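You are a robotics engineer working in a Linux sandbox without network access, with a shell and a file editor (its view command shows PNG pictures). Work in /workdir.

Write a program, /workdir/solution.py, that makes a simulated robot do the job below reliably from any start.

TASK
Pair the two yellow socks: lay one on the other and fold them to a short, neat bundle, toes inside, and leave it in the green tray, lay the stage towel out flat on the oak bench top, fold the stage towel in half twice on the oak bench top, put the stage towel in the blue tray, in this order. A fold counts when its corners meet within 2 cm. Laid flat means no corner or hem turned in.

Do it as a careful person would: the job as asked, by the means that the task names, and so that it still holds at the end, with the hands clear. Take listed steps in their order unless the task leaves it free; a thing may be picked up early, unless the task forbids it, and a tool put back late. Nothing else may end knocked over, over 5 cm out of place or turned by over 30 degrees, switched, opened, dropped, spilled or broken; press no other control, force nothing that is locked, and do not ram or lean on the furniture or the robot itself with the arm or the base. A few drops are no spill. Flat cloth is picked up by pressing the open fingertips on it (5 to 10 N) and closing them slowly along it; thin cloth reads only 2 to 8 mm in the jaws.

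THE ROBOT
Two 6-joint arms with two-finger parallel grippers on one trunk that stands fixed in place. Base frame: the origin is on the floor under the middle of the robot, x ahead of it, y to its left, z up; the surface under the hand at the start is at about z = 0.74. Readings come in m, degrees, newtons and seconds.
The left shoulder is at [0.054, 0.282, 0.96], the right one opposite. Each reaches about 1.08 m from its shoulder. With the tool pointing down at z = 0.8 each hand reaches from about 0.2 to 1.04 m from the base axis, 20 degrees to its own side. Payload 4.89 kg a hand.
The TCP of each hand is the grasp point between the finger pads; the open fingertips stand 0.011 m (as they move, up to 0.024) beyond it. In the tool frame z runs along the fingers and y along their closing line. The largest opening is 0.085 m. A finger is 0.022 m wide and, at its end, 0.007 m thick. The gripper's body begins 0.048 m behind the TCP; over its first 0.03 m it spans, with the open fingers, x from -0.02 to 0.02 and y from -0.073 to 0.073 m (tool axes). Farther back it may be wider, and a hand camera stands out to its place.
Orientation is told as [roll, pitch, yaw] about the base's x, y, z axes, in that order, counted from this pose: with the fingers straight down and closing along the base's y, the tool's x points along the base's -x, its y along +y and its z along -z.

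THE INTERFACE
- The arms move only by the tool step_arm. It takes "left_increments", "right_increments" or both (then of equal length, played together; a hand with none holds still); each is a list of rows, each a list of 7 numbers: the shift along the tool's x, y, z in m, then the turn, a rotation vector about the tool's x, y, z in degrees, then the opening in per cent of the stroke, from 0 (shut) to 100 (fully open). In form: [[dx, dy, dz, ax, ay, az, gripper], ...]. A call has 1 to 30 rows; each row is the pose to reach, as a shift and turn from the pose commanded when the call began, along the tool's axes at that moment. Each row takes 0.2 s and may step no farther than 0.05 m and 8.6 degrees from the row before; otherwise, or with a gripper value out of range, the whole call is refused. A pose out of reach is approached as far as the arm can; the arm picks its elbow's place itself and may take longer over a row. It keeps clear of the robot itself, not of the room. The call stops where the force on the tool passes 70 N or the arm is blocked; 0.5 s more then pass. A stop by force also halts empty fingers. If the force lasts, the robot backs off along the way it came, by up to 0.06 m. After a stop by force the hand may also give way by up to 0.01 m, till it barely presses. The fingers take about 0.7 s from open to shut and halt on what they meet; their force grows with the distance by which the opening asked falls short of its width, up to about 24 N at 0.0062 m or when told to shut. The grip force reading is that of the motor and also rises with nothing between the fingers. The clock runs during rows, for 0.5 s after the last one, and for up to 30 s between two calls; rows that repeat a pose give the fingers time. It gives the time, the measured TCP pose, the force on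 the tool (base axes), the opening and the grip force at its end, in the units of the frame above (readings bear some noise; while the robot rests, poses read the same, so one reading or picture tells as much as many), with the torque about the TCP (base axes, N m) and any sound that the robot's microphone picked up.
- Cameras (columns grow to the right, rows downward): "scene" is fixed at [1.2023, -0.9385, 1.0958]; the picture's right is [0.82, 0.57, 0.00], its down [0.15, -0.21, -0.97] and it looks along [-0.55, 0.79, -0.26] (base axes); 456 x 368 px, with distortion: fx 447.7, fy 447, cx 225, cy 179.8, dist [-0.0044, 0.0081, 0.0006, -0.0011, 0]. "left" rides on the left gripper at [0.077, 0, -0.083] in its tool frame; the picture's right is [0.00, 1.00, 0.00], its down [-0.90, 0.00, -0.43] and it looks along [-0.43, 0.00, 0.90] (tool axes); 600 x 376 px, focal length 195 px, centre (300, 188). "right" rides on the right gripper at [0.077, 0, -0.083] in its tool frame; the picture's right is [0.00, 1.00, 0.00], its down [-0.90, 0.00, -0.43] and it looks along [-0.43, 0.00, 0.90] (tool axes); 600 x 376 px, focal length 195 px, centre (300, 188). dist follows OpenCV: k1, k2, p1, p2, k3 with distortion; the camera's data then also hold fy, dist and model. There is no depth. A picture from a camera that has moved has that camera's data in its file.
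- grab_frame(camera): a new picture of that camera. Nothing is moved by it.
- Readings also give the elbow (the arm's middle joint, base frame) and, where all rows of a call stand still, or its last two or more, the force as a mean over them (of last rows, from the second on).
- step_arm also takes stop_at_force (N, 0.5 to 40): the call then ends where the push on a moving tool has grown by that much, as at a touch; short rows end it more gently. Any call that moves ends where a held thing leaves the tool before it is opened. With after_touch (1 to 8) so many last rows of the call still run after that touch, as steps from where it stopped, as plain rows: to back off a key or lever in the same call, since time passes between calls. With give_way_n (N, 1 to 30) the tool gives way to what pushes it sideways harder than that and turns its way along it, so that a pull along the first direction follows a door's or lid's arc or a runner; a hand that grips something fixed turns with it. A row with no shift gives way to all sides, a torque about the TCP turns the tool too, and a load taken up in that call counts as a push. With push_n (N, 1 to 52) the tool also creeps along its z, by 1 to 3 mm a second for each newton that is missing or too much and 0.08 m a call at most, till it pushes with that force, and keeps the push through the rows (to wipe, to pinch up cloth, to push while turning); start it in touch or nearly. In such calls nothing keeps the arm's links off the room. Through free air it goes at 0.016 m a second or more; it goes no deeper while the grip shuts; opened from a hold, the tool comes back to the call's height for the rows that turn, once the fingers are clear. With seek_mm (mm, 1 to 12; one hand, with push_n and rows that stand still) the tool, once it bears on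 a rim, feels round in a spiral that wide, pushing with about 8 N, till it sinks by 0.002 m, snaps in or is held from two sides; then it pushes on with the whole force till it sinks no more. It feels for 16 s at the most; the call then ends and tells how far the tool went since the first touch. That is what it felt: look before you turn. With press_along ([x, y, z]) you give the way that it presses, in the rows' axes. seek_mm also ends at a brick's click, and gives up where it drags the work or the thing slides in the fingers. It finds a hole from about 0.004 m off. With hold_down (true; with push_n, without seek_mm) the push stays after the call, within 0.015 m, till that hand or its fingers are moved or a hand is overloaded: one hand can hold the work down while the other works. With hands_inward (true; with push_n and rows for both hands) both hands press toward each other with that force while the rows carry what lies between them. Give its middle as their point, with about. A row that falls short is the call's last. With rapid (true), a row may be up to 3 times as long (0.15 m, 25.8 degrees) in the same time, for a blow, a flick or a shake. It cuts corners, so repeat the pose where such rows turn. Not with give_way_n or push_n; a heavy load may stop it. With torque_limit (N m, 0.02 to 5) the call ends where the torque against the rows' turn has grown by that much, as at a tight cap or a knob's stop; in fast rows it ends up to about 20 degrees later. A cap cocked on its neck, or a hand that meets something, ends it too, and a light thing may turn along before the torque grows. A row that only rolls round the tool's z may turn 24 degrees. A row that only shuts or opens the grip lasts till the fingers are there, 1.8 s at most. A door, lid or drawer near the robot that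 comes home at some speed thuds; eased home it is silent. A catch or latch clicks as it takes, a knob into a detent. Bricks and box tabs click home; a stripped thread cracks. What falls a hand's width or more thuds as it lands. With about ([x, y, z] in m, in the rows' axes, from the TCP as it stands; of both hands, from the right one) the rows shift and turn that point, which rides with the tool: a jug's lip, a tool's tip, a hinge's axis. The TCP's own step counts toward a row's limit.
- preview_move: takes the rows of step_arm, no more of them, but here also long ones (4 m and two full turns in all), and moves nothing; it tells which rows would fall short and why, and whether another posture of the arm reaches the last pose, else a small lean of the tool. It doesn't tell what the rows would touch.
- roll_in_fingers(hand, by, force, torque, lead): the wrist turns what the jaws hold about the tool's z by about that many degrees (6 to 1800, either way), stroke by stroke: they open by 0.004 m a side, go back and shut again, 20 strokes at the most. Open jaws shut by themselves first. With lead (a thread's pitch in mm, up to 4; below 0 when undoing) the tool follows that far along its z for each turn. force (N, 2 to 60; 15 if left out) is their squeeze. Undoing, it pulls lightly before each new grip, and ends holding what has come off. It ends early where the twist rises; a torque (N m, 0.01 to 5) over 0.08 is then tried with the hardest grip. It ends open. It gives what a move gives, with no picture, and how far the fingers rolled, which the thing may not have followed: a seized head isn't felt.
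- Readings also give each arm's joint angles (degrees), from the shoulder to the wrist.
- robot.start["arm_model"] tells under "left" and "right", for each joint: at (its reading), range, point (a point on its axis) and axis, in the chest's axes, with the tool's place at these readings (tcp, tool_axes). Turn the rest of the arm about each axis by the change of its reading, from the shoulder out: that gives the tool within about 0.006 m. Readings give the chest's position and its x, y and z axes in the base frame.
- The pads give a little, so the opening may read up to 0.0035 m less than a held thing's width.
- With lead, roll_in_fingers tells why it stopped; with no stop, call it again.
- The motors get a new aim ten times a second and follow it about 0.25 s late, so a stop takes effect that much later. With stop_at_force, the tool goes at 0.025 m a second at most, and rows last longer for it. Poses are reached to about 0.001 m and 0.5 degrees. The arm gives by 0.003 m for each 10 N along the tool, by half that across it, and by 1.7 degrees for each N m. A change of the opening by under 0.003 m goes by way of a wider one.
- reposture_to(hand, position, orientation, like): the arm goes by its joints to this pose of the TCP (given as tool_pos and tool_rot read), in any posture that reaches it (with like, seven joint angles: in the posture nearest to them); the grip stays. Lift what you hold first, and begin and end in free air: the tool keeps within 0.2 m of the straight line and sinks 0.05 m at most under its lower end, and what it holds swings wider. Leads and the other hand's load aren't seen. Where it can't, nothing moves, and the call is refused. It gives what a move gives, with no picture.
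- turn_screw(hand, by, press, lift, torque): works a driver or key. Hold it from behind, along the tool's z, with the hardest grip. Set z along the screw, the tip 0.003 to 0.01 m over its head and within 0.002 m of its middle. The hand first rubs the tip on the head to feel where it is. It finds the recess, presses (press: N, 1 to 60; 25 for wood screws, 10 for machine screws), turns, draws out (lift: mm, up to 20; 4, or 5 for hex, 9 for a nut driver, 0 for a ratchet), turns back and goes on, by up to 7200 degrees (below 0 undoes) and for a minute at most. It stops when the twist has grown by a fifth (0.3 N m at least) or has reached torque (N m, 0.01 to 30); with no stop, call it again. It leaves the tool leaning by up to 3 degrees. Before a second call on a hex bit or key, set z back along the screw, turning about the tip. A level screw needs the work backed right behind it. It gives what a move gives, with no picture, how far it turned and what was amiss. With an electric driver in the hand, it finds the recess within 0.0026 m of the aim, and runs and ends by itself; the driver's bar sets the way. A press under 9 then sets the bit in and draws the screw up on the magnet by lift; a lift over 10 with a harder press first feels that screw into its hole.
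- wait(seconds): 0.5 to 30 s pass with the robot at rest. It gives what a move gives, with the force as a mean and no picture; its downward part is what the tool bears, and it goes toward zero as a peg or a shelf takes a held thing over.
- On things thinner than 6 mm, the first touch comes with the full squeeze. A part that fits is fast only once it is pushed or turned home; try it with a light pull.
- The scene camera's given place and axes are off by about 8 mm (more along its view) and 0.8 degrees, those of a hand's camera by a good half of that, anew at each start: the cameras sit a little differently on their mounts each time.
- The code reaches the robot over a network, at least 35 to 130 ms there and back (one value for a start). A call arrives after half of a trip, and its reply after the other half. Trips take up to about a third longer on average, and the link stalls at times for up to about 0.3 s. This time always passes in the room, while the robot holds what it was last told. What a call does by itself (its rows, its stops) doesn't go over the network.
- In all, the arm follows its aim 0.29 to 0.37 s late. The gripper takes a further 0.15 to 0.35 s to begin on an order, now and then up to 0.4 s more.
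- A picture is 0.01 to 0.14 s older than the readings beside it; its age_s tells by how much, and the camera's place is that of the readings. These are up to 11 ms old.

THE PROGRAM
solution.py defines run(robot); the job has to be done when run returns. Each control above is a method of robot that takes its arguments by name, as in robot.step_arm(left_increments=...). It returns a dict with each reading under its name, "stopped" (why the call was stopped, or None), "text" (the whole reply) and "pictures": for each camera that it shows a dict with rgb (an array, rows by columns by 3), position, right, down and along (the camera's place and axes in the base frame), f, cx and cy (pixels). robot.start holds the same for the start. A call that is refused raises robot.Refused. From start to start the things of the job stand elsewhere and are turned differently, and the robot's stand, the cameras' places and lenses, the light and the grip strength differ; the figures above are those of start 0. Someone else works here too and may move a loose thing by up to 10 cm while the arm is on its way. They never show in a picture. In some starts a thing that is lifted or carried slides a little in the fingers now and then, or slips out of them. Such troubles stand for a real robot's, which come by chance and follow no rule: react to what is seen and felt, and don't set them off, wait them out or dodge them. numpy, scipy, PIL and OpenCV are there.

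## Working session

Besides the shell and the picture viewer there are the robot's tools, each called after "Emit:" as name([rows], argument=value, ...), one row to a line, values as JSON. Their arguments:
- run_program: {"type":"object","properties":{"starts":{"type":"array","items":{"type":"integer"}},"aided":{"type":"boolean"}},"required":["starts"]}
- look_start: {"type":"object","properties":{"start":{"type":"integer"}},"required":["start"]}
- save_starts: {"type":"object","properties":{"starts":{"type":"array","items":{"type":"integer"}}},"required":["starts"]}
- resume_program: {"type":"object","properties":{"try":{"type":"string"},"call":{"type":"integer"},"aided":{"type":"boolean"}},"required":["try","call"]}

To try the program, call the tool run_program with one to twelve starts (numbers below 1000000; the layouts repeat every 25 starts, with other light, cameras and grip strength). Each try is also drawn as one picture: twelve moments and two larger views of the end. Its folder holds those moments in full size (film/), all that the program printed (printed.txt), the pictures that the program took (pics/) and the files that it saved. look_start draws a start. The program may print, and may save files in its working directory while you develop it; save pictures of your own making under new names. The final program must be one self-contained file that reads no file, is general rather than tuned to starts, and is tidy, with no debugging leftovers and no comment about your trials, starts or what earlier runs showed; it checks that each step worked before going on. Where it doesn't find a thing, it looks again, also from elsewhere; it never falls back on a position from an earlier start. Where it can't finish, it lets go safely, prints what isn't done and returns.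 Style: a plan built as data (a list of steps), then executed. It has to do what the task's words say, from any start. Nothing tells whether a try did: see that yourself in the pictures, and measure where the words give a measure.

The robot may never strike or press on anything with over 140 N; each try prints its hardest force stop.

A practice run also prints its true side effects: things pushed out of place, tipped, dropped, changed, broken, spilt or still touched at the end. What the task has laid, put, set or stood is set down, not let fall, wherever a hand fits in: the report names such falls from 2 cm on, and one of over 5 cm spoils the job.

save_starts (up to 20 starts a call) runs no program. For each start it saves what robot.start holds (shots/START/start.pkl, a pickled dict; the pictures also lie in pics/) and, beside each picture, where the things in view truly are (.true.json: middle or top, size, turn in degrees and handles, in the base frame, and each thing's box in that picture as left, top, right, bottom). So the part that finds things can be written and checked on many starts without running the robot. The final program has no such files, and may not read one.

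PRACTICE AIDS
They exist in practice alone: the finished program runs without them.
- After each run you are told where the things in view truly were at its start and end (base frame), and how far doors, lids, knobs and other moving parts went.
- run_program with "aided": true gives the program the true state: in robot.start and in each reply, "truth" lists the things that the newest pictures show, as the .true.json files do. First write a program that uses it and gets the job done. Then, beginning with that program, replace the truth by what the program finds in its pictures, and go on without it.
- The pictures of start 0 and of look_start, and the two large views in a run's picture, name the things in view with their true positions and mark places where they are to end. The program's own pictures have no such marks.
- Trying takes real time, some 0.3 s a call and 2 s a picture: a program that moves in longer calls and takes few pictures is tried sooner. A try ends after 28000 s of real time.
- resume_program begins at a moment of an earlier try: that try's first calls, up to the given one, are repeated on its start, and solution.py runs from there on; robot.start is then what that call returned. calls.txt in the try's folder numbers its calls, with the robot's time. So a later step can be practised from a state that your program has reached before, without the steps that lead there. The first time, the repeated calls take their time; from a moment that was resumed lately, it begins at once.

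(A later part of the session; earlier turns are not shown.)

View /workdir/view/a.png

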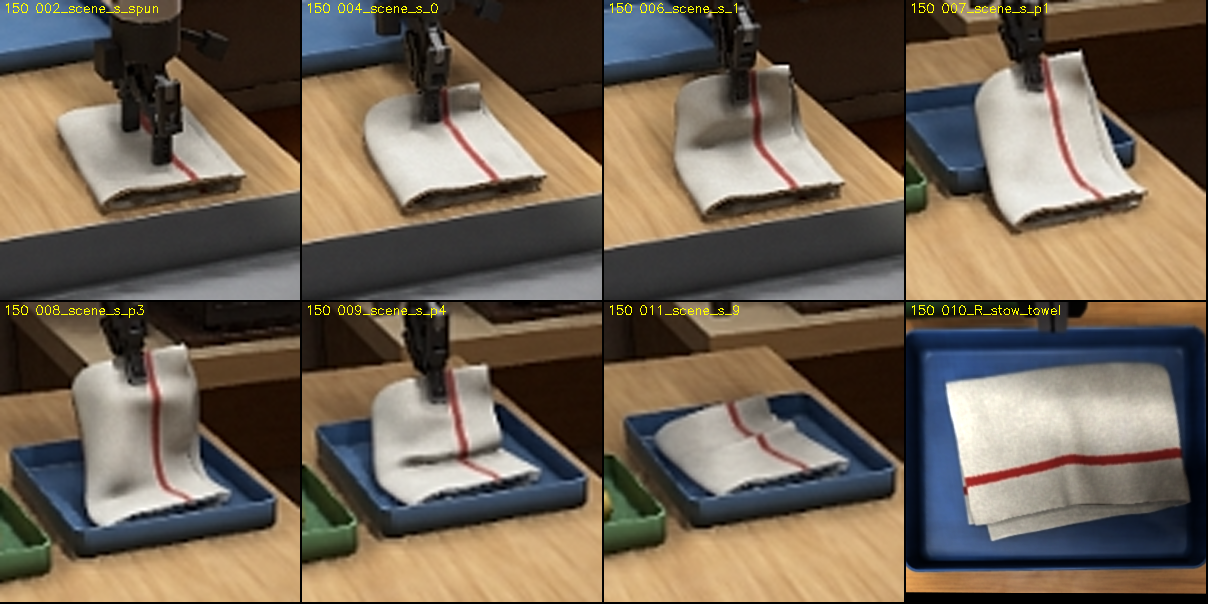

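View /workdir/view/b.png

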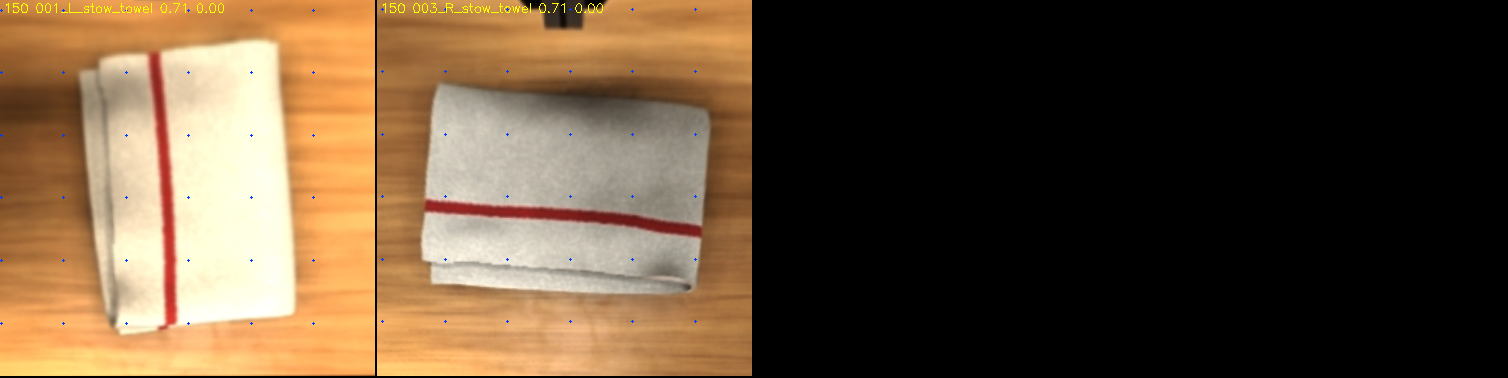

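```bash
cd /workdir/dev; ls; wc -l head.py motion.py vision.py socksee.py towelsee.py prim.py job.py devkit.py; cat mk.sh; cat job.py
```

```text
a.py
b.py
c1.py
cal.py
common.py
crop.py
cv.py
devkit.py
e1.py
e10.py
e11.py
e2.py
e3.py
e4.py
e5.py
e6.py
e7.py
e8.py
e9.py
ev.py
ex.py
fl.sh
head.py
job.py
last.sh
lay.py
ld.py
lg.sh
lib0.py
mk.sh
mont.py
motion.py
o.py
old
pk.py
prim.py
queue.txt
raw.py
socksee.py
stub.py
sv.py
t1.py
t10.py
t11.py
t12.py
t13.py
t14.py
t15.py
t16.py
t17.py
t2.py
t3.py
t4.py
t5.py
t6.py
t7.py
t8.py
t9.py
towelsee.py
tv.py
vision.py
x1.py
x2.py
x3.py
x4.py
x5.py
x6.py
x7.py
xp.py
xs.py
zm.py
   11 head.py
  212 motion.py
  181 vision.py
   72 socksee.py
   93 towelsee.py
  241 prim.py
  653 job.py
   48 devkit.py
 1511 total
#!/bin/sh
cd /workdir/dev; cat head.py motion.py vision.py socksee.py towelsee.py prim.py job.py devkit.py "$@" > ../solution.py; python3 -m py_compile ../solution.py


# ---------------------------------------------------------------- the boxes

GOOD, BAD = "good", "bad"
BOXES = {"blue": ("right", "blue", 0.035, 0.045), "green": ("right", "green", 0.035, 0.022),
         "basket": ("left", "grey", 0.07, 0.1)}


def box_in(place, name, picture):
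    hand, colour, height, least = BOXES[name]
    return find_box(picture, place.cameras[hand], colour, height, least)


def find_boxes(place):
    """Finds the trays and the basket, and learns the cameras' colours and mounts on the way."""
    sources = {}
    for x, aside, z in ((0.8, 0.37, 1.22), (0.72, 0.47, 1.25), (0.8, 0.25, 1.15)):
        place.arms.move({hand: Pose((x, aside * LEFTWARD[hand]), z) for hand in HANDS}, {"rows": 1})
        for hand in {BOXES[name][0] for name in BOXES if name not in sources}:
            picture = place.picture(hand)
            place.cameras[hand].learn_colours(picture)
            sources |= {name: picture for name in BOXES
                        if BOXES[name][0] == hand and name not in sources and box_in(place, name, picture)}
        if len(sources) == len(BOXES):
            break
    else:
        raise Setback("a tray or the basket is not in sight")
    place.boxes = {name: box_in(place, name, picture) for name, picture in sources.items()}
    place.middle = np.mean(free_strip(place))
    for hand in HANDS:
        for x in (0.76, 0.68, 0.84):
            place.go_over(hand, (x, place.middle), 0.25, gap=FULL_GAP)
            if place.cameras[hand].learn_mount(place.picture(hand)):
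                break
    place.boxes = {name: box_in(place, name, picture) or place.boxes[name] for name, picture in sources.items()}
    for hand, x in (("right", 0.62), ("left", 0.65)):
        if place.front is None:
            place.go_over(hand, (x, place.middle), 0.25)
            place.front = find_front(place.picture(hand), place.cameras[hand], place.middle)
    log("front", place.front)  # dev
    log({n: (b.centre, b.half * 2, heading(b.axes[0])) for n, b in place.boxes.items()}, [c.shift for c in place.cameras.values()])  # dev


def free_strip(place):
    """How far to the left the free strip between the trays and the basket begins and ends."""
    return (max(place.boxes[name].point(a, 1)[1] for name in ("blue", "green") for a in (-1, 1)),
            min(place.boxes["basket"].point(a, -1)[1] for a in (-1, 1)))


def boxes_known(place):
    return GOOD if len(place.boxes) == len(BOXES) and place.front else BAD


def box_again(place, name):
    """Looks whether a box still stands where it did; what the hand holds may hide it."""
    known, hand = place.boxes[name], BOXES[name][0]
    for height in (None, 0.55):
        if height:
            pose = place.arms.pose[hand]
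            place.arms.move({hand: pose.but(xy=(min(pose.xy[0], 0.78), pose.xy[1]), z=BENCH + height - 0.1)}, {"rows": 1})
        box = box_in(place, name, place.picture(hand))
        log("box again", name, box and (box.centre - known.centre, box.half - known.half))  # dev
        if box and np.abs(box.half - known.half).max() < 0.009:
            if dist(box.centre, known.centre) > 0.015:
                place.boxes[name] = box
            break
    return place.boxes[name]


def draw_basket(place):
    """Draws the basket a little nearer by its wall if the right hand could not work in its near corner."""
    arms = place.arms
    arms.move(*place.rise(), {"left": Pose((0.8, place.boxes["basket"].centre[1]), 1.22), "right": place.parked("right")}, {"rows": 1})
    basket = box_again(place, "basket")
    toward = ARM_BASE["right"] - basket.point(-1, -1)
    shift = unit(toward) * min(np.linalg.norm(toward) - 0.845, 0.04)
    log("basket", np.linalg.norm(toward))  # dev
    if shift @ unit(toward) < 0.012:
        return
    held = Pose(basket.point(-0.55, -1, -0.003), basket.top - 0.022, 180 + heading(basket.axes[0]))
    there = held.but(xy=held.xy + shift)
    arms.move({"left": held.but(z=0.86, gap=0.045)}, {"left": held.but(gap=0.045), "pace": 0.02}, {"left": held, "rows": 5}, {"rows": 2})
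    if not arms.holds("left"):
        raise Setback("the basket's wall was missed")
    arms.move({"left": there, "pace": 0.01}, {"rows": 1}, {"left": there.but(gap=0.04), "rows": 3}, {"rows": 2},
              {"left": there.but(z=0.87, gap=0.04)})
    basket.centre = basket.centre + shift


def stow(place, grip, length, name, sense, thickness):
    """Lifts a pinched packet, draws it in over a tray's side wall (sense 1 is leftward) and lays it down."""
    arms, tray, start = place.arms, place.boxes[name], grip.shut
    hang, high = length - grip.bite.inset, BENCH + length + 0.03
    turn = wrap(heading(tray.axes[1] * sense) - heading(grip.out))
    pose = Pose(tray.point(0, 1, 0.12), high, start.side + turn)
    lifts = ((0.27, BENCH + 0.02 + 0.5 * hang), (0.5, BENCH + 0.02 + 0.87 * hang), (0.7, high))
    arms.move(*[{"right": start.but(xy=start.xy - grip.out * hang * back, z=z), "pace": 0.03} for back, z in lifts],
              {"right": pose}, {"rows": 1})
    tray = box_again(place, name)
    inward = tray.axes[1] * sense
    wall, end = tray.point(0, -sense), tray.centre + inward * (length / 2 - 0.003 - grip.bite.inset)
    path = ((wall - inward * 0.03, BENCH + 0.025 + hang), (wall + inward * 0.28 * hang, tray.top + 0.55 * hang),
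            (end - inward * 0.22 * hang, tray.top + 0.015), (end, BENCH + 0.005 + thickness))
    arms.move({"right": pose.but(xy=wall - inward * 0.05)},
              *[{"right": pose.but(xy=xy, z=z), "pace": 0.025} for xy, z in path])
    place.unpinch({"right": inward}, grip.bite.inset + 0.017)
    place.expect(tray.centre, 0.28, BENCH + thickness)


def lies_in(tray, outline):
    return tray.outside(outline).max() < 0.008


# ---------------------------------------------------------------- the socks

SOCK_AREA = cv2.contourArea(np.float32(Sock.SHAPE))
SOCK_HOLDS, HOLLOW = ((0.016, 0.041), (0.288, 0.175)), 116
TOE, TOE_RADIUS, TOE_BED = np.array([0.303, 0.148]), 0.035, np.array([0.088, 0.005])


def see_flat_socks(place, count):
    top, cloth = place.find("socks", 0.003)
    socks = sorted(find_socks(top, count), key=lambda sock: sock.outline()[:, 0].mean())
    log("socks", [(s.origin, s.turn, s.mirror, s.misfit) for s in socks], top.area(cloth) / SOCK_AREA)  # dev
    if len(socks) < count:
        raise Setback("the socks do not lie flat")
    return top, cloth, socks


def toe_fold(place, sock):
    """The best grip on the toe, and the pose in which it lays the toe on the leg; None if there is no room."""
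    crease, normal = sock.point((TOE + TOE_BED) / 2), unit(sock.point(TOE) - sock.point(TOE_BED))
    options = []
    for hand, angle in product(HANDS, (45, 25, 65)):
        out = sock.way(angle)
        turn = 2 * wrap(heading(normal) - heading(out))
        grip = place.best((Grip(hand, sock.point(TOE) + out * TOE_RADIUS, out, Bite(0.04, 0.055, roll), flip)
                           for roll, flip in product((8, 4), (1, -1))), 180 - turn / 2)
        if grip:
            xy = grip.shut.xy - 2 * normal * ((grip.shut.xy - crease) @ normal)
            goal = in_reach(hand, Pose(xy, BENCH + 0.016, grip.open.side + turn))
            if overreach(hand, goal) < 0.002 and abs(goal.side - arm_heading(hand, xy) - 180) < 165:
                cost = np.linalg.norm(grip.open.lean) + 0.4 * np.linalg.norm(goal.lean) + 0.4 * abs(angle - 45)
                options.append((cost, grip, goal.but(lean=(0, 0)), way(heading(out) + turn + 180)))
    return min(options, key=lambda option: option[0])[1:] if options else None


def sock_grips(place, sock):
    """Grips for both hands on a sock's hollow side, by cuff and toe; None where there is no room."""
    holds = sorted(SOCK_HOLDS, key=lambda own: -sock.point(own)[1])
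    return [place.best((Grip(hand, sock.point(own) + shift * unit(sock.point((0.15, 0.1)) - sock.point(own)),
                             sock.way(HOLLOW), Bite(0.02, 0.035, 6 - 100 * shift), flip)
                        for flip, shift in product((1, -1), (0.0, 0.012))), 180 + 90 * LEFTWARD[hand])
            for hand, own in zip(HANDS, holds)]


def sock_path(grips, upper, lower):
    """The hands' poses that lift the upper sock till it hangs, and those that lay it down heel first."""
    def over(sock, back, height):
        out = sock.way(HOLLOW)
        return {grip.hand: Pose(sock.point((grip.edge - upper.origin) @ upper.axes.T) - out * (0.034 + back),
                                BENCH + height, facing(grip.shut, out)) for grip in grips}

    return ([over(upper, 0.02, 0.06), over(upper, 0.06, 0.13), over(upper, 0.085, 0.18), over(lower, 0.145, 0.18)],
            [over(lower, 0.145 * (1 - np.cos(t)), 0.009 + 0.125 * np.sin(t)) for t in np.radians(range(90, -1, -18))])


def stacking_effort(place, upper, lower):
    """How far the hands must lean to lay the one sock on the other, and more if the toes would then be hemmed in."""
    grips = sock_grips(place, upper)
    if None in grips:
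        return np.inf
    lean = max(np.linalg.norm(in_reach(hand, pose, most=60).lean)
               for path in sock_path(grips, upper, lower) for leg in path for hand, pose in leg.items())
    return np.inf if lean > 50 else lean + (0 if toe_fold(place, lower) else 30)


def stack_socks(place):
    """Takes one sock by cuff and toe, lets it hang, and lays it on the other."""
    for nudges_left in (3, 2, 1, 0):
        place.expect((0.81, place.middle), 0.54)
        top, cloth, socks = see_flat_socks(place, 2)
        effort, (upper, lower) = min(((stacking_effort(place, *order), order) for order in (socks, socks[::-1])),
                                     key=lambda option: option[0])
        log("effort", effort, upper is socks[0])  # dev
        if effort == np.inf:
            raise Setback("no room to take either sock")
        if toe_fold(place, lower) or not nudges_left:
            break
        spot = lower.point((0.045, 0.0))
        place.nudge(spot, unit(spot - lower.point((0.175, 0.045))) * 0.025, BENCH + 0.003)
    grips = sock_grips(place, upper)
    place.hover(*grips, z=0.88)
    place.confirm(grips[1], "socks", top, cloth)
    place.pinch(grips, BENCH + 0.002, 0.0011)
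    lift, lay = sock_path(grips, upper, lower)
    place.arms.move(*lift, {"rows": 2})
    place.arms.move(*lay, pace=0.025)
    place.unpinch({hand: lower.way(HOLLOW) for hand in HANDS}, 0.05)
    place.pair = lower
    place.expect((0.81, place.middle), 0.54)


def socks_stacked(place):
    top, cloth = place.find("socks", 0.003)
    spread = top.area(cloth) / SOCK_AREA
    log("stacked", spread)  # dev
    return GOOD if 0.85 < spread < 1.4 else BAD


def turn_over(place, hand, goal, out, opening):
    """Carries the held end over in an arc, like a page, and leaves it there."""
    start = place.arms.pose[hand]
    arc = [(start.toward(goal, (1 - np.cos(t)) / 2), np.sin(t)) for t in np.radians([25, 50, 75, 100, 125, 150, 180])]
    place.arms.move(*[{hand: pose.but(z=pose.z + 0.3 * dist(start.xy, goal.xy) * lift)} for pose, lift in arc], pace=0.03)
    place.release({hand: out}, opening, 0.04, 0.004)


def fold_toes(place):
    """Folds both feet back along the legs."""
    top, cloth = place.find("socks", 0.003)
    pair = next(iter(find_socks(top, 1, place.pair.mirror)), None)
    fold = pair and toe_fold(place, pair)
    if not fold:
        raise Setback("no way to take the toes")
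    grip, goal, out = fold
    place.pair = pair
    place.hover(grip)
    place.confirm(grip, "socks", top, cloth)
    place.pinch([grip], BENCH + 0.002, 0.003 if place.wary else 0.0011)
    place.expect(pair.point((0.14, 0.03)), 0.32, BENCH + 0.01)
    turn_over(place, grip.hand, goal, out, 0.02)


def see_pair(place):
    """The outline of the folded pair in the leg's own axes, which are brought to where the cuffs now are."""
    top, cloth = place.find("socks", 0.003)
    pair, outline = place.pair, top.outline(parts_of(cloth)[0])
    own = (outline - pair.origin) @ pair.axes.T
    cuff = own[own[:, 0] < own[:, 0].min() + 0.03]
    shift = np.array([cuff[:, 0].min(), (cuff[:, 1].min() + cuff[:, 1].max()) / 2])
    pair.origin = pair.point(shift)
    log("pair", shift, (own - shift).min(0), (own - shift).max(0), top.area(cloth))  # dev
    return top, cloth, own - shift


def toes_folded(place):
    length, width = np.ptp(see_pair(place)[2], axis=0)
    return GOOD if length < 0.28 and width < 0.17 else BAD


def far_end(own, across):
    band = own[np.abs(own[:, 1] - across) < 0.006]
    return band[band[:, 0].argmax()]


def fold_heels(place):
    """Folds the heel end over the toes, first drawing the pair within reach of the hand that serves the tray."""
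    top, cloth, own = see_pair(place)
    pair, end = place.pair, far_end(own, 0.015)
    draw = min(np.arange(0, 0.13, 0.02), key=lambda d: max(dist(pair.point((0.09 + d, 0)), ARM_BASE["right"]), 0.96))
    hand = min(HANDS, key=lambda h: max(dist(pair.point((u + draw, 0)), ARM_BASE[h]) for u in (0.0, end[0])))
    grip = place.best((Grip(hand, pair.point(end), pair.way(20), Bite(0.04, 0.06, roll), flip)
                       for roll, flip in product((12, 6), (1, -1))), 180)
    if not grip:
        raise Setback("no way to take the heels")
    place.hover(grip)
    place.confirm(grip, "socks", top, cloth)
    place.pinch([grip], BENCH + 0.004, 0.0055 if place.wary else 0.0011)
    held = place.arms.pose[hand]
    if draw:
        place.arms.move({hand: held.but(xy=held.xy + pair.way(0) * (draw + 0.005))}, pace=0.02)
    place.expect(pair.point((0.08 + draw, 0)), 0.28, BENCH + 0.015)
    turn_over(place, hand, Pose(pair.point((0.04 + draw, 0)), BENCH + 0.028, facing(held, pair.way(175))), pair.way(175), 0.028)


def socks_bundled(place):
    length, width = np.ptp(see_pair(place)[2], axis=0)
    return GOOD if length < 0.16 and width < 0.15 else BAD


def stow_bundle(place):
    """Takes the bundle by its closed end and lays it in the green tray."""
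    top, cloth, own = see_pair(place)
    pair = place.pair
    end = far_end(own, np.mean(own[own[:, 0] > own[:, 0].max() - 0.03, 1]))
    grip = place.best((Grip("right", pair.point(end), pair.way(0), Bite(0.045, 0.065, roll), flip)
< truncated lines 372-447 >
...um(own.max(axis=0) - free, 0)) @ basket.axes
    inward = unit(sum(corner.long for corner in corners))
    shift = unit(shift + 0.002 * inward) * np.clip(1.4 * np.linalg.norm(shift), 0.03, 0.09)
    pose = Pose(heart + inward * 0.01, floor, 180 + wrap(heading(inward) - 90, 180), gap=0.075)
    log("shift", heart, shift)  # dev
    place.slide("left", pose, shift)


def take_corners(place):
    """Pinches the towel by both ends of a short edge, first sliding it away from walls that leave no room."""
    arms = place.arms
    kind, floor = ("towel", BENCH + 0.002) if place.towel_out else ("heap", BENCH + 0.007)
    for skews in ((0,), (0, -15, 15), (0, -15, 15), (0, -15, 15, -28)):
        top, cloth, corners = short_edge(place, kind, floor)
        grips = corner_grips(place, corners, skews)
        if grips:
            break
        shift_towel(place, top.grid[cloth].mean(axis=0), corners, floor)
    else:
        raise Setback("no room to take the towel")
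    arms.move(*place.rise(), {"left": grips[0].open.but(z=0.87), "right": arms.pose["right"].but(side=grips[1].open.side)})
    place.hover(*grips, z=0.87)
    place.confirm(grips[1], kind, top, cloth)
    place.pinch(grips, floor, 0.0011)


def spread_towel(place):
    """Lets the towel hang from a short edge before the bench, and draws it up over the front edge."""
    arms, width = place.arms, TOWEL_WIDTH - 2 * HEM_BITE.inset + 0.004
    take_corners(place)
    middle, turn = (arms.pose["left"].xy + arms.pose["right"].xy) / 2, heading(arms.pose["left"].xy - arms.pose["right"].xy)
    front, lane = place.front, np.mean(free_strip(place))

    def both(x, y, height, angle=90.0):
        return {h: Pose((x, y) + LEFTWARD[h] * way(angle) * width / 2, BENCH + height, 90 + angle) for h in HANDS}

    arms.move({h: arms.pose[h].but(z=0.84) for h in HANDS}, both(*middle - (0.1, 0.03), 0.31, turn + (90 - turn) / 3),
              both(front + 0.045, (2 * middle[1] + lane) / 3 - 0.02, 0.46, 90 - (90 - turn) / 4.5),
              both(front - 0.055, lane, 0.46), {"rows": 2})
    place.towel_out = True
    place.expect((front + 0.24, lane), 0.44, lengthwise=True)
    end = both(front + TOWEL_LENGTH + 0.012, lane, 0.004)
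    for hand, pose in end.items():
        swept = pose.but(xy=pose.xy + (0, 0.035 * LEFTWARD[hand]), gap=0.02)
        pose.lean = in_reach(hand, swept, way(heading(pose.xy - ARM_BASE[hand]) / 2), 45).lean
    arms.move(both(front - 0.055, lane, 0.1), both(front + 0.195, lane, 0.064),
              {h: p.but(xy=p.xy - (0.03, 0), z=p.z + 0.015) for h, p in end.items()}, {**end, "pace": 0.02}, pace=0.035)
    place.release({hand: way(90 * LEFTWARD[hand]) for hand in HANDS}, 0.018, 0.035)


def towel_flat(place):
    sheet = see_sheet(place)
    excess = sheet.excess(TOWEL_LENGTH, TOWEL_WIDTH)
    whole = np.abs(excess).max() < 0.018 and sheet.area > 0.95 * TOWEL_LENGTH * TOWEL_WIDTH
    return GOOD if whole and sheet.corners[:, 0].min() > place.front + 0.009 else BAD


def corners_near(place, guesses, out, layers):
    """The corners at both ends of an edge, as each hand's camera sees its own from close by."""
    corners, across = {}, unit(guesses["left"] - guesses["right"])
    for hand, guess in guesses.items():
        top = place.view(hand, guess, 0.1, BENCH + 0.004 * layers)
        parts = parts_of(place.cloth_in(top, "towel"))
        if not parts:
            raise Setback("a corner of the towel is not in sight")
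        outline = top.outline(parts[0])
        corners[hand] = np.array(sharpened(outline, outline[(outline @ (out + across * LEFTWARD[hand])).argmax()]), float)
        log("corner", hand, corners[hand], "off", corners[hand] - guess)  # dev
    return corners


def take_edge(place, corners, out, holds, layers):
    """Pinches an edge of the towel with both hands, each beside its corner."""
    def grips_at(corners):
        across = unit(corners["right"] - corners["left"])
        grips = [place.best((Grip(h, corners[h] + across * LEFTWARD[h] * hold.beside, out, hold.bite, flip, across * hold.lean)
                             for flip in (1, -1)), hold.side) for h, hold in holds.items()]
        if None in grips:
            raise Setback("no room to take the towel's edge")
        return grips

    grips = grips_at(corners)
    place.arms.move(*place.rise(), {g.hand: g.open.but(xy=g.open.xy + (0, 0.13 * LEFTWARD[g.hand]), z=0.9) for g in grips},
                    {g.hand: g.open.but(z=0.85) for g in grips}, {"rows": 1})
    seen = corners_near(place, corners, out, layers)
    if max(dist(seen[h], corners[h]) for h in HANDS) < 0.025:
        grips = grips_at(seen)
    elif place.wary:
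        raise Setback("the towel has been moved")
    place.pinch(grips, BENCH + 0.001 + 0.001 * layers, 0.0011)
    return grips


def peel(place, grips):
    """Lifts a pinched edge a little, and lays it back if one of its layers has stayed behind."""
    arms = place.arms
    low = {grip.hand: arms.pose[grip.hand] for grip in grips}
    arms.move({grip.hand: low[grip.hand].but(xy=low[grip.hand].xy - grip.out * 0.035, z=BENCH + 0.065) for grip in grips},
              {"rows": 1}, pace=0.02)
    for grip in grips:
        top = place.view(grip.hand, grip.edge, 0.05, BENCH + 0.004)
        vacated = top.seen & (np.linalg.norm(top.grid - grip.edge + grip.out * 0.008, axis=-1) < 0.012)
        log("peel", grip.hand, place.cloth_in(top, "towel")[vacated].sum(), vacated.sum())  # dev
        if place.cloth_in(top, "towel")[vacated].sum() > 0.4 * vacated.sum():
            arms.move({hand: pose.but(z=pose.z + 0.004) for hand, pose in low.items()}, pace=0.02)
            place.unpinch({grip.hand: grip.out for grip in grips}, 0.06)
            raise Setback("a layer has stayed behind")


class Bar:
    """Both hands with an edge stretched between them, moved as one."""

    def __init__(self, arms, holds):
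        left, right = (arms.pose[hand] for hand in HANDS)
        self.holds, self.width = holds, dist(left.xy, right.xy) - 0.002
        self.middle, self.turn = (left.xy + right.xy) / 2, heading(left_of(right.xy - left.xy))
        self.sides = {hand: facing(arms.pose[hand], way(self.turn)) - self.turn for hand in HANDS}

    def at(self, middle, height, turn):
        leftward = way(turn + 90)
        return {h: Pose(middle + leftward * LEFTWARD[h] * self.width / 2, BENCH + height, self.sides[h] + turn, -leftward * hold.lean)
                for h, hold in self.holds.items()}


def fold_ahead(place, bar, drawn, turn, length, layers, aside=0.0):
    """Draws the held edge back to that spot, sees how far the opposite edge has followed, and lays the one on the other.

    That distance tells how long the tabs are that stick out of the fingers. A second, steeper look refines it.
    """
    arms, holds, ahead, leftward = place.arms, bar.holds, way(turn), way(turn + 90)
    arms.move(*[bar.at(drawn + ahead * along * length, height * length, turn)
                for along, height in ((0.1, 0.14), (0, 0.12), (0, 0.12), (0.12, 0.2), (0.26, 0.31), (0.26, 0.31))], pace=0.025)
    hands = {hand: pose.xy for hand, pose in bar.at(drawn, 0, turn).items()}
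    corners = {h: hands[h] + ahead * (length - 0.03) + leftward * LEFTWARD[h] * holds[h].beside for h in HANDS}
    for stretch in ((0, 0.3, 0.55, 0.55, 0.55), (0.75, 0.9, 1)):
        corners = corners_near(place, corners, ahead, layers)
        tabs = {h: float(np.clip(length - 0.006 - (corners[h] - hands[h]) @ ahead, 0.014, 0.06)) for h in HANDS}
        log("tabs", tabs)  # dev
        turn = heading(left_of(corners["right"] - corners["left"]))
        middle = sum(corners[h] + way(turn + 90) * (aside - LEFTWARD[h] * holds[h].beside) for h in HANDS) / 2
        goal = {h: pose.but(xy=pose.xy - way(turn) * (tabs[h] + holds[h].short))
                for h, pose in bar.at(middle, 0.013 + 0.007 * layers, turn).items()}
        peak = {h: pose.but(xy=(hands[h] + pose.xy) / 2, z=BENCH + 0.46 * dist(hands[h], pose.xy)) for h, pose in goal.items()}
        arms.move(*[{h: peak[h].toward(goal[h], t).but(z=peak[h].toward(goal[h], t * t).z) for h in HANDS} for t in stretch],
                  pace=0.025)
    peek(place, "held")  # dev
    place.unpinch({hand: way(turn) for hand in HANDS}, max(tabs.values()) + 0.03)
    peek(place, "released")  # dev
    after = corners_near(place, corners, ahead, 2 * layers + 1)  # dev
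    log("RESULT", layers, {h: [tabs[h], (after[h] - corners[h]) @ ahead, (after[h] - corners[h]) @ leftward] for h in HANDS})  # dev
    arms.move({h: p.but(xy=p.xy + (0, 0.12 * LEFTWARD[h]), z=0.9) for h, p in arms.pose.items()})
    place.expect(middle - ahead * length / 4, 0.33, BENCH + 0.002 + 0.005 * layers)


def halve_towel(place):
    """Takes the near edge, draws the towel to the front of the bench, and lays that edge on the far one.

    It goes down a little to the left, since the upper half will take the shorter way round the second fold.
    """
    sheet = see_sheet(place)
    corners = {"left": sheet.corners[3], "right": sheet.corners[0]}
    holds = {h: Hold(0.022, Bite(0.019, 0.019 + np.clip(corner[0] - place.front - 0.006, 0.006, 0.014), 6), 180 - 90 * LEFTWARD[h])
             for h, corner in corners.items()}
    take_edge(place, corners, -sheet.axes[0], holds, 1)
    bar, ahead = Bar(place.arms, holds), sheet.axes[0]
    fold_ahead(place, bar, bar.middle - ahead * max(bar.middle[0] - place.front + 0.14, 0.09), heading(ahead), TOWEL_LENGTH, 1, 0.009)


def towel_halved(place):
    excess = see_sheet(place).excess(HALF_LENGTH, TOWEL_WIDTH)
    return GOOD if excess.max() < 0.03 else BAD


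def press_first_fold(place):
    corners = see_sheet(place).corners
    place.press(corners[3], corners[0], 2)


def quarter_towel(place):
    """Takes the right edge of the halved towel and lays it on the left one."""
    sheet = see_sheet(place)
    holds = {"left": Hold(0.03, Bite(0.036, 0.05, 10), 180, lean=22, short=0.002),
             "right": Hold(0.022, Bite(0.035, 0.05, 12), 180, short=0.009)}
    grips = take_edge(place, {"left": sheet.corners[0], "right": sheet.corners[1]}, -sheet.axes[1], holds, 2)
    bar = Bar(place.arms, holds)
    peel(place, grips)
    draw = np.clip(min(sheet.centre[1] + 0.06, bar.middle[1] - free_strip(place)[0] - 0.05), 0.03, 0.09)
    fold_ahead(place, bar, bar.middle - sheet.axes[1] * draw, heading(sheet.axes[1]), TOWEL_WIDTH, 2)


def towel_quartered(place):
    excess = see_sheet(place).excess(HALF_LENGTH, TOWEL_WIDTH / 2)
    return GOOD if excess.max() < 0.035 else BAD


def press_second_fold(place):
    corners = see_sheet(place).corners
    place.press(corners[0], corners[1], 4)


def stow_towel(place):
    """Takes the packet by its four hems, which keeps the corners together, swings it round on the bench
    and draws it over the wall of the blue tray."""
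    top, cloth = place.find("towel", 0.012)
    sheet, heart = Sheet(top, cloth), top.grid[cloth].mean(axis=0)
    grips = [Grip("right", sheet.far_edge(heart), sheet.axes[0], Bite(0.042, 0.056, roll), -1) for roll in (21, 18, 14)]
    grip = place.best(grips[:2], 270) or place.best(grips[2:], 270)
    if not grip:
        raise Setback("no way to take the folded towel")
    place.go_over("right", place.boxes["blue"].centre, 0.42)
    tray = box_again(place, "blue")
    place.hover(grip)
    place.confirm(grip, "towel", top, cloth)
    place.pinch([grip], BENCH + 0.002, 0.003)
    peel(place, [grip])
    inward, wall = -tray.axes[1], tray.point(0, 1)
    first, last, lean = heading(grip.out), heading(inward), grip.shut.lean @ left_of(grip.out)

    def held(xy, height, turn, back):
        return {"right": Pose(xy, BENCH + height, grip.shut.side + turn - first, way(turn + 90) * lean - way(turn) * back)}

    pivots = np.linspace(grip.shut.xy - grip.out * 0.11, (tray.centre[0], heart[1] - 0.07), 7)
    place.arms.move(*[held(pivot + way(turn) * 0.105, 0.055, turn, 15)
                      for pivot, turn in zip(pivots, np.linspace(first, last, 7))], pace=0.02)
    end = tray.half[1] + HALF_LENGTH / 2 - grip.bite.inset
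    path = ((-0.04, 0.075, 30), (0.03, 0.1, 30), (0.09, 0.135, 30), (0.14, 0.135, 30), (end - 0.03, 0.075, 25), (end, 0.024, 10))
    place.arms.move(*[held(wall + inward * depth, height, last, back) for depth, height, back in path], pace=0.02)
    place.unpinch({"right": inward}, grip.bite.inset + 0.017)
    place.expect(tray.centre, 0.28, BENCH + 0.019)


def towel_stowed(place):
    sheet = see_sheet(place)
    return GOOD if lies_in(place.boxes["blue"], sheet.outline) else BAD


# ---------------------------------------------------------------- the plan

# A step whose check fails is done again only if it is repeatable. One that builds on the last step checks that
# one again before it is retried.
Step = namedtuple("Step", "name action check repeatable builds_on_last", defaults=(False, False))

PLAN = [
    Step("find the trays and the basket", find_boxes, boxes_known, repeatable=True),
    Step("lay one sock on the other", stack_socks, socks_stacked, repeatable=True),
    Step("fold the toes in", fold_toes, toes_folded, repeatable=True),
    Step("fold the socks to a bundle", fold_heels, socks_bundled),
    Step("put the bundle in the green tray", stow_bundle, bundle_stowed),
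    Step("bring the basket within reach", draw_basket, boxes_known),
    Step("lay the towel out flat", spread_towel, towel_flat, repeatable=True),
    Step("fold the towel in half", halve_towel, towel_halved, builds_on_last=True),
    Step("press the first fold", press_first_fold, towel_halved),
    Step("fold the towel in half again", quarter_towel, towel_quartered),
    Step("press the second fold", press_second_fold, towel_quartered),
    Step("put the towel in the blue tray", stow_towel, towel_stowed),
]
TRIES = 4


def guarded(place, name, *calls):
    """What the last call returns; None, with the trouble printed, if one of them fails."""
    try:
        return [call(place) for call in calls][-1]
    except (Setback, place.robot.Refused) as trouble:
        print(f"{name}: {trouble}")
        log("TROUBLE", name, trouble)  # dev
        return None


def run(robot):
    place, index, tries = Workplace(robot), 0, [0] * len(PLAN)
    while index < len(PLAN) and tries[index] < TRIES:
        step = PLAN[index]
        tag(step.action.__name__)  # dev
        place.wary = tries[index] == 0
        tries[index] += 1
        verdict = guarded(place, step.name, step.action, step.check)
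        log("VERDICT", step.name, verdict)  # dev
        if verdict == GOOD:
            index += 1
            continue
        if verdict is None:
            guarded(place, "let go", Workplace.let_go)
        elif not step.repeatable:
            break
        if step.builds_on_last and guarded(place, step.name, PLAN[index - 1].check) != GOOD:
            index -= 1
    if index < len(PLAN):
        print("Not done:", "; ".join(step.name for step in PLAN[index:]))
    guarded(place, "stand back", Workplace.stand_back)
```

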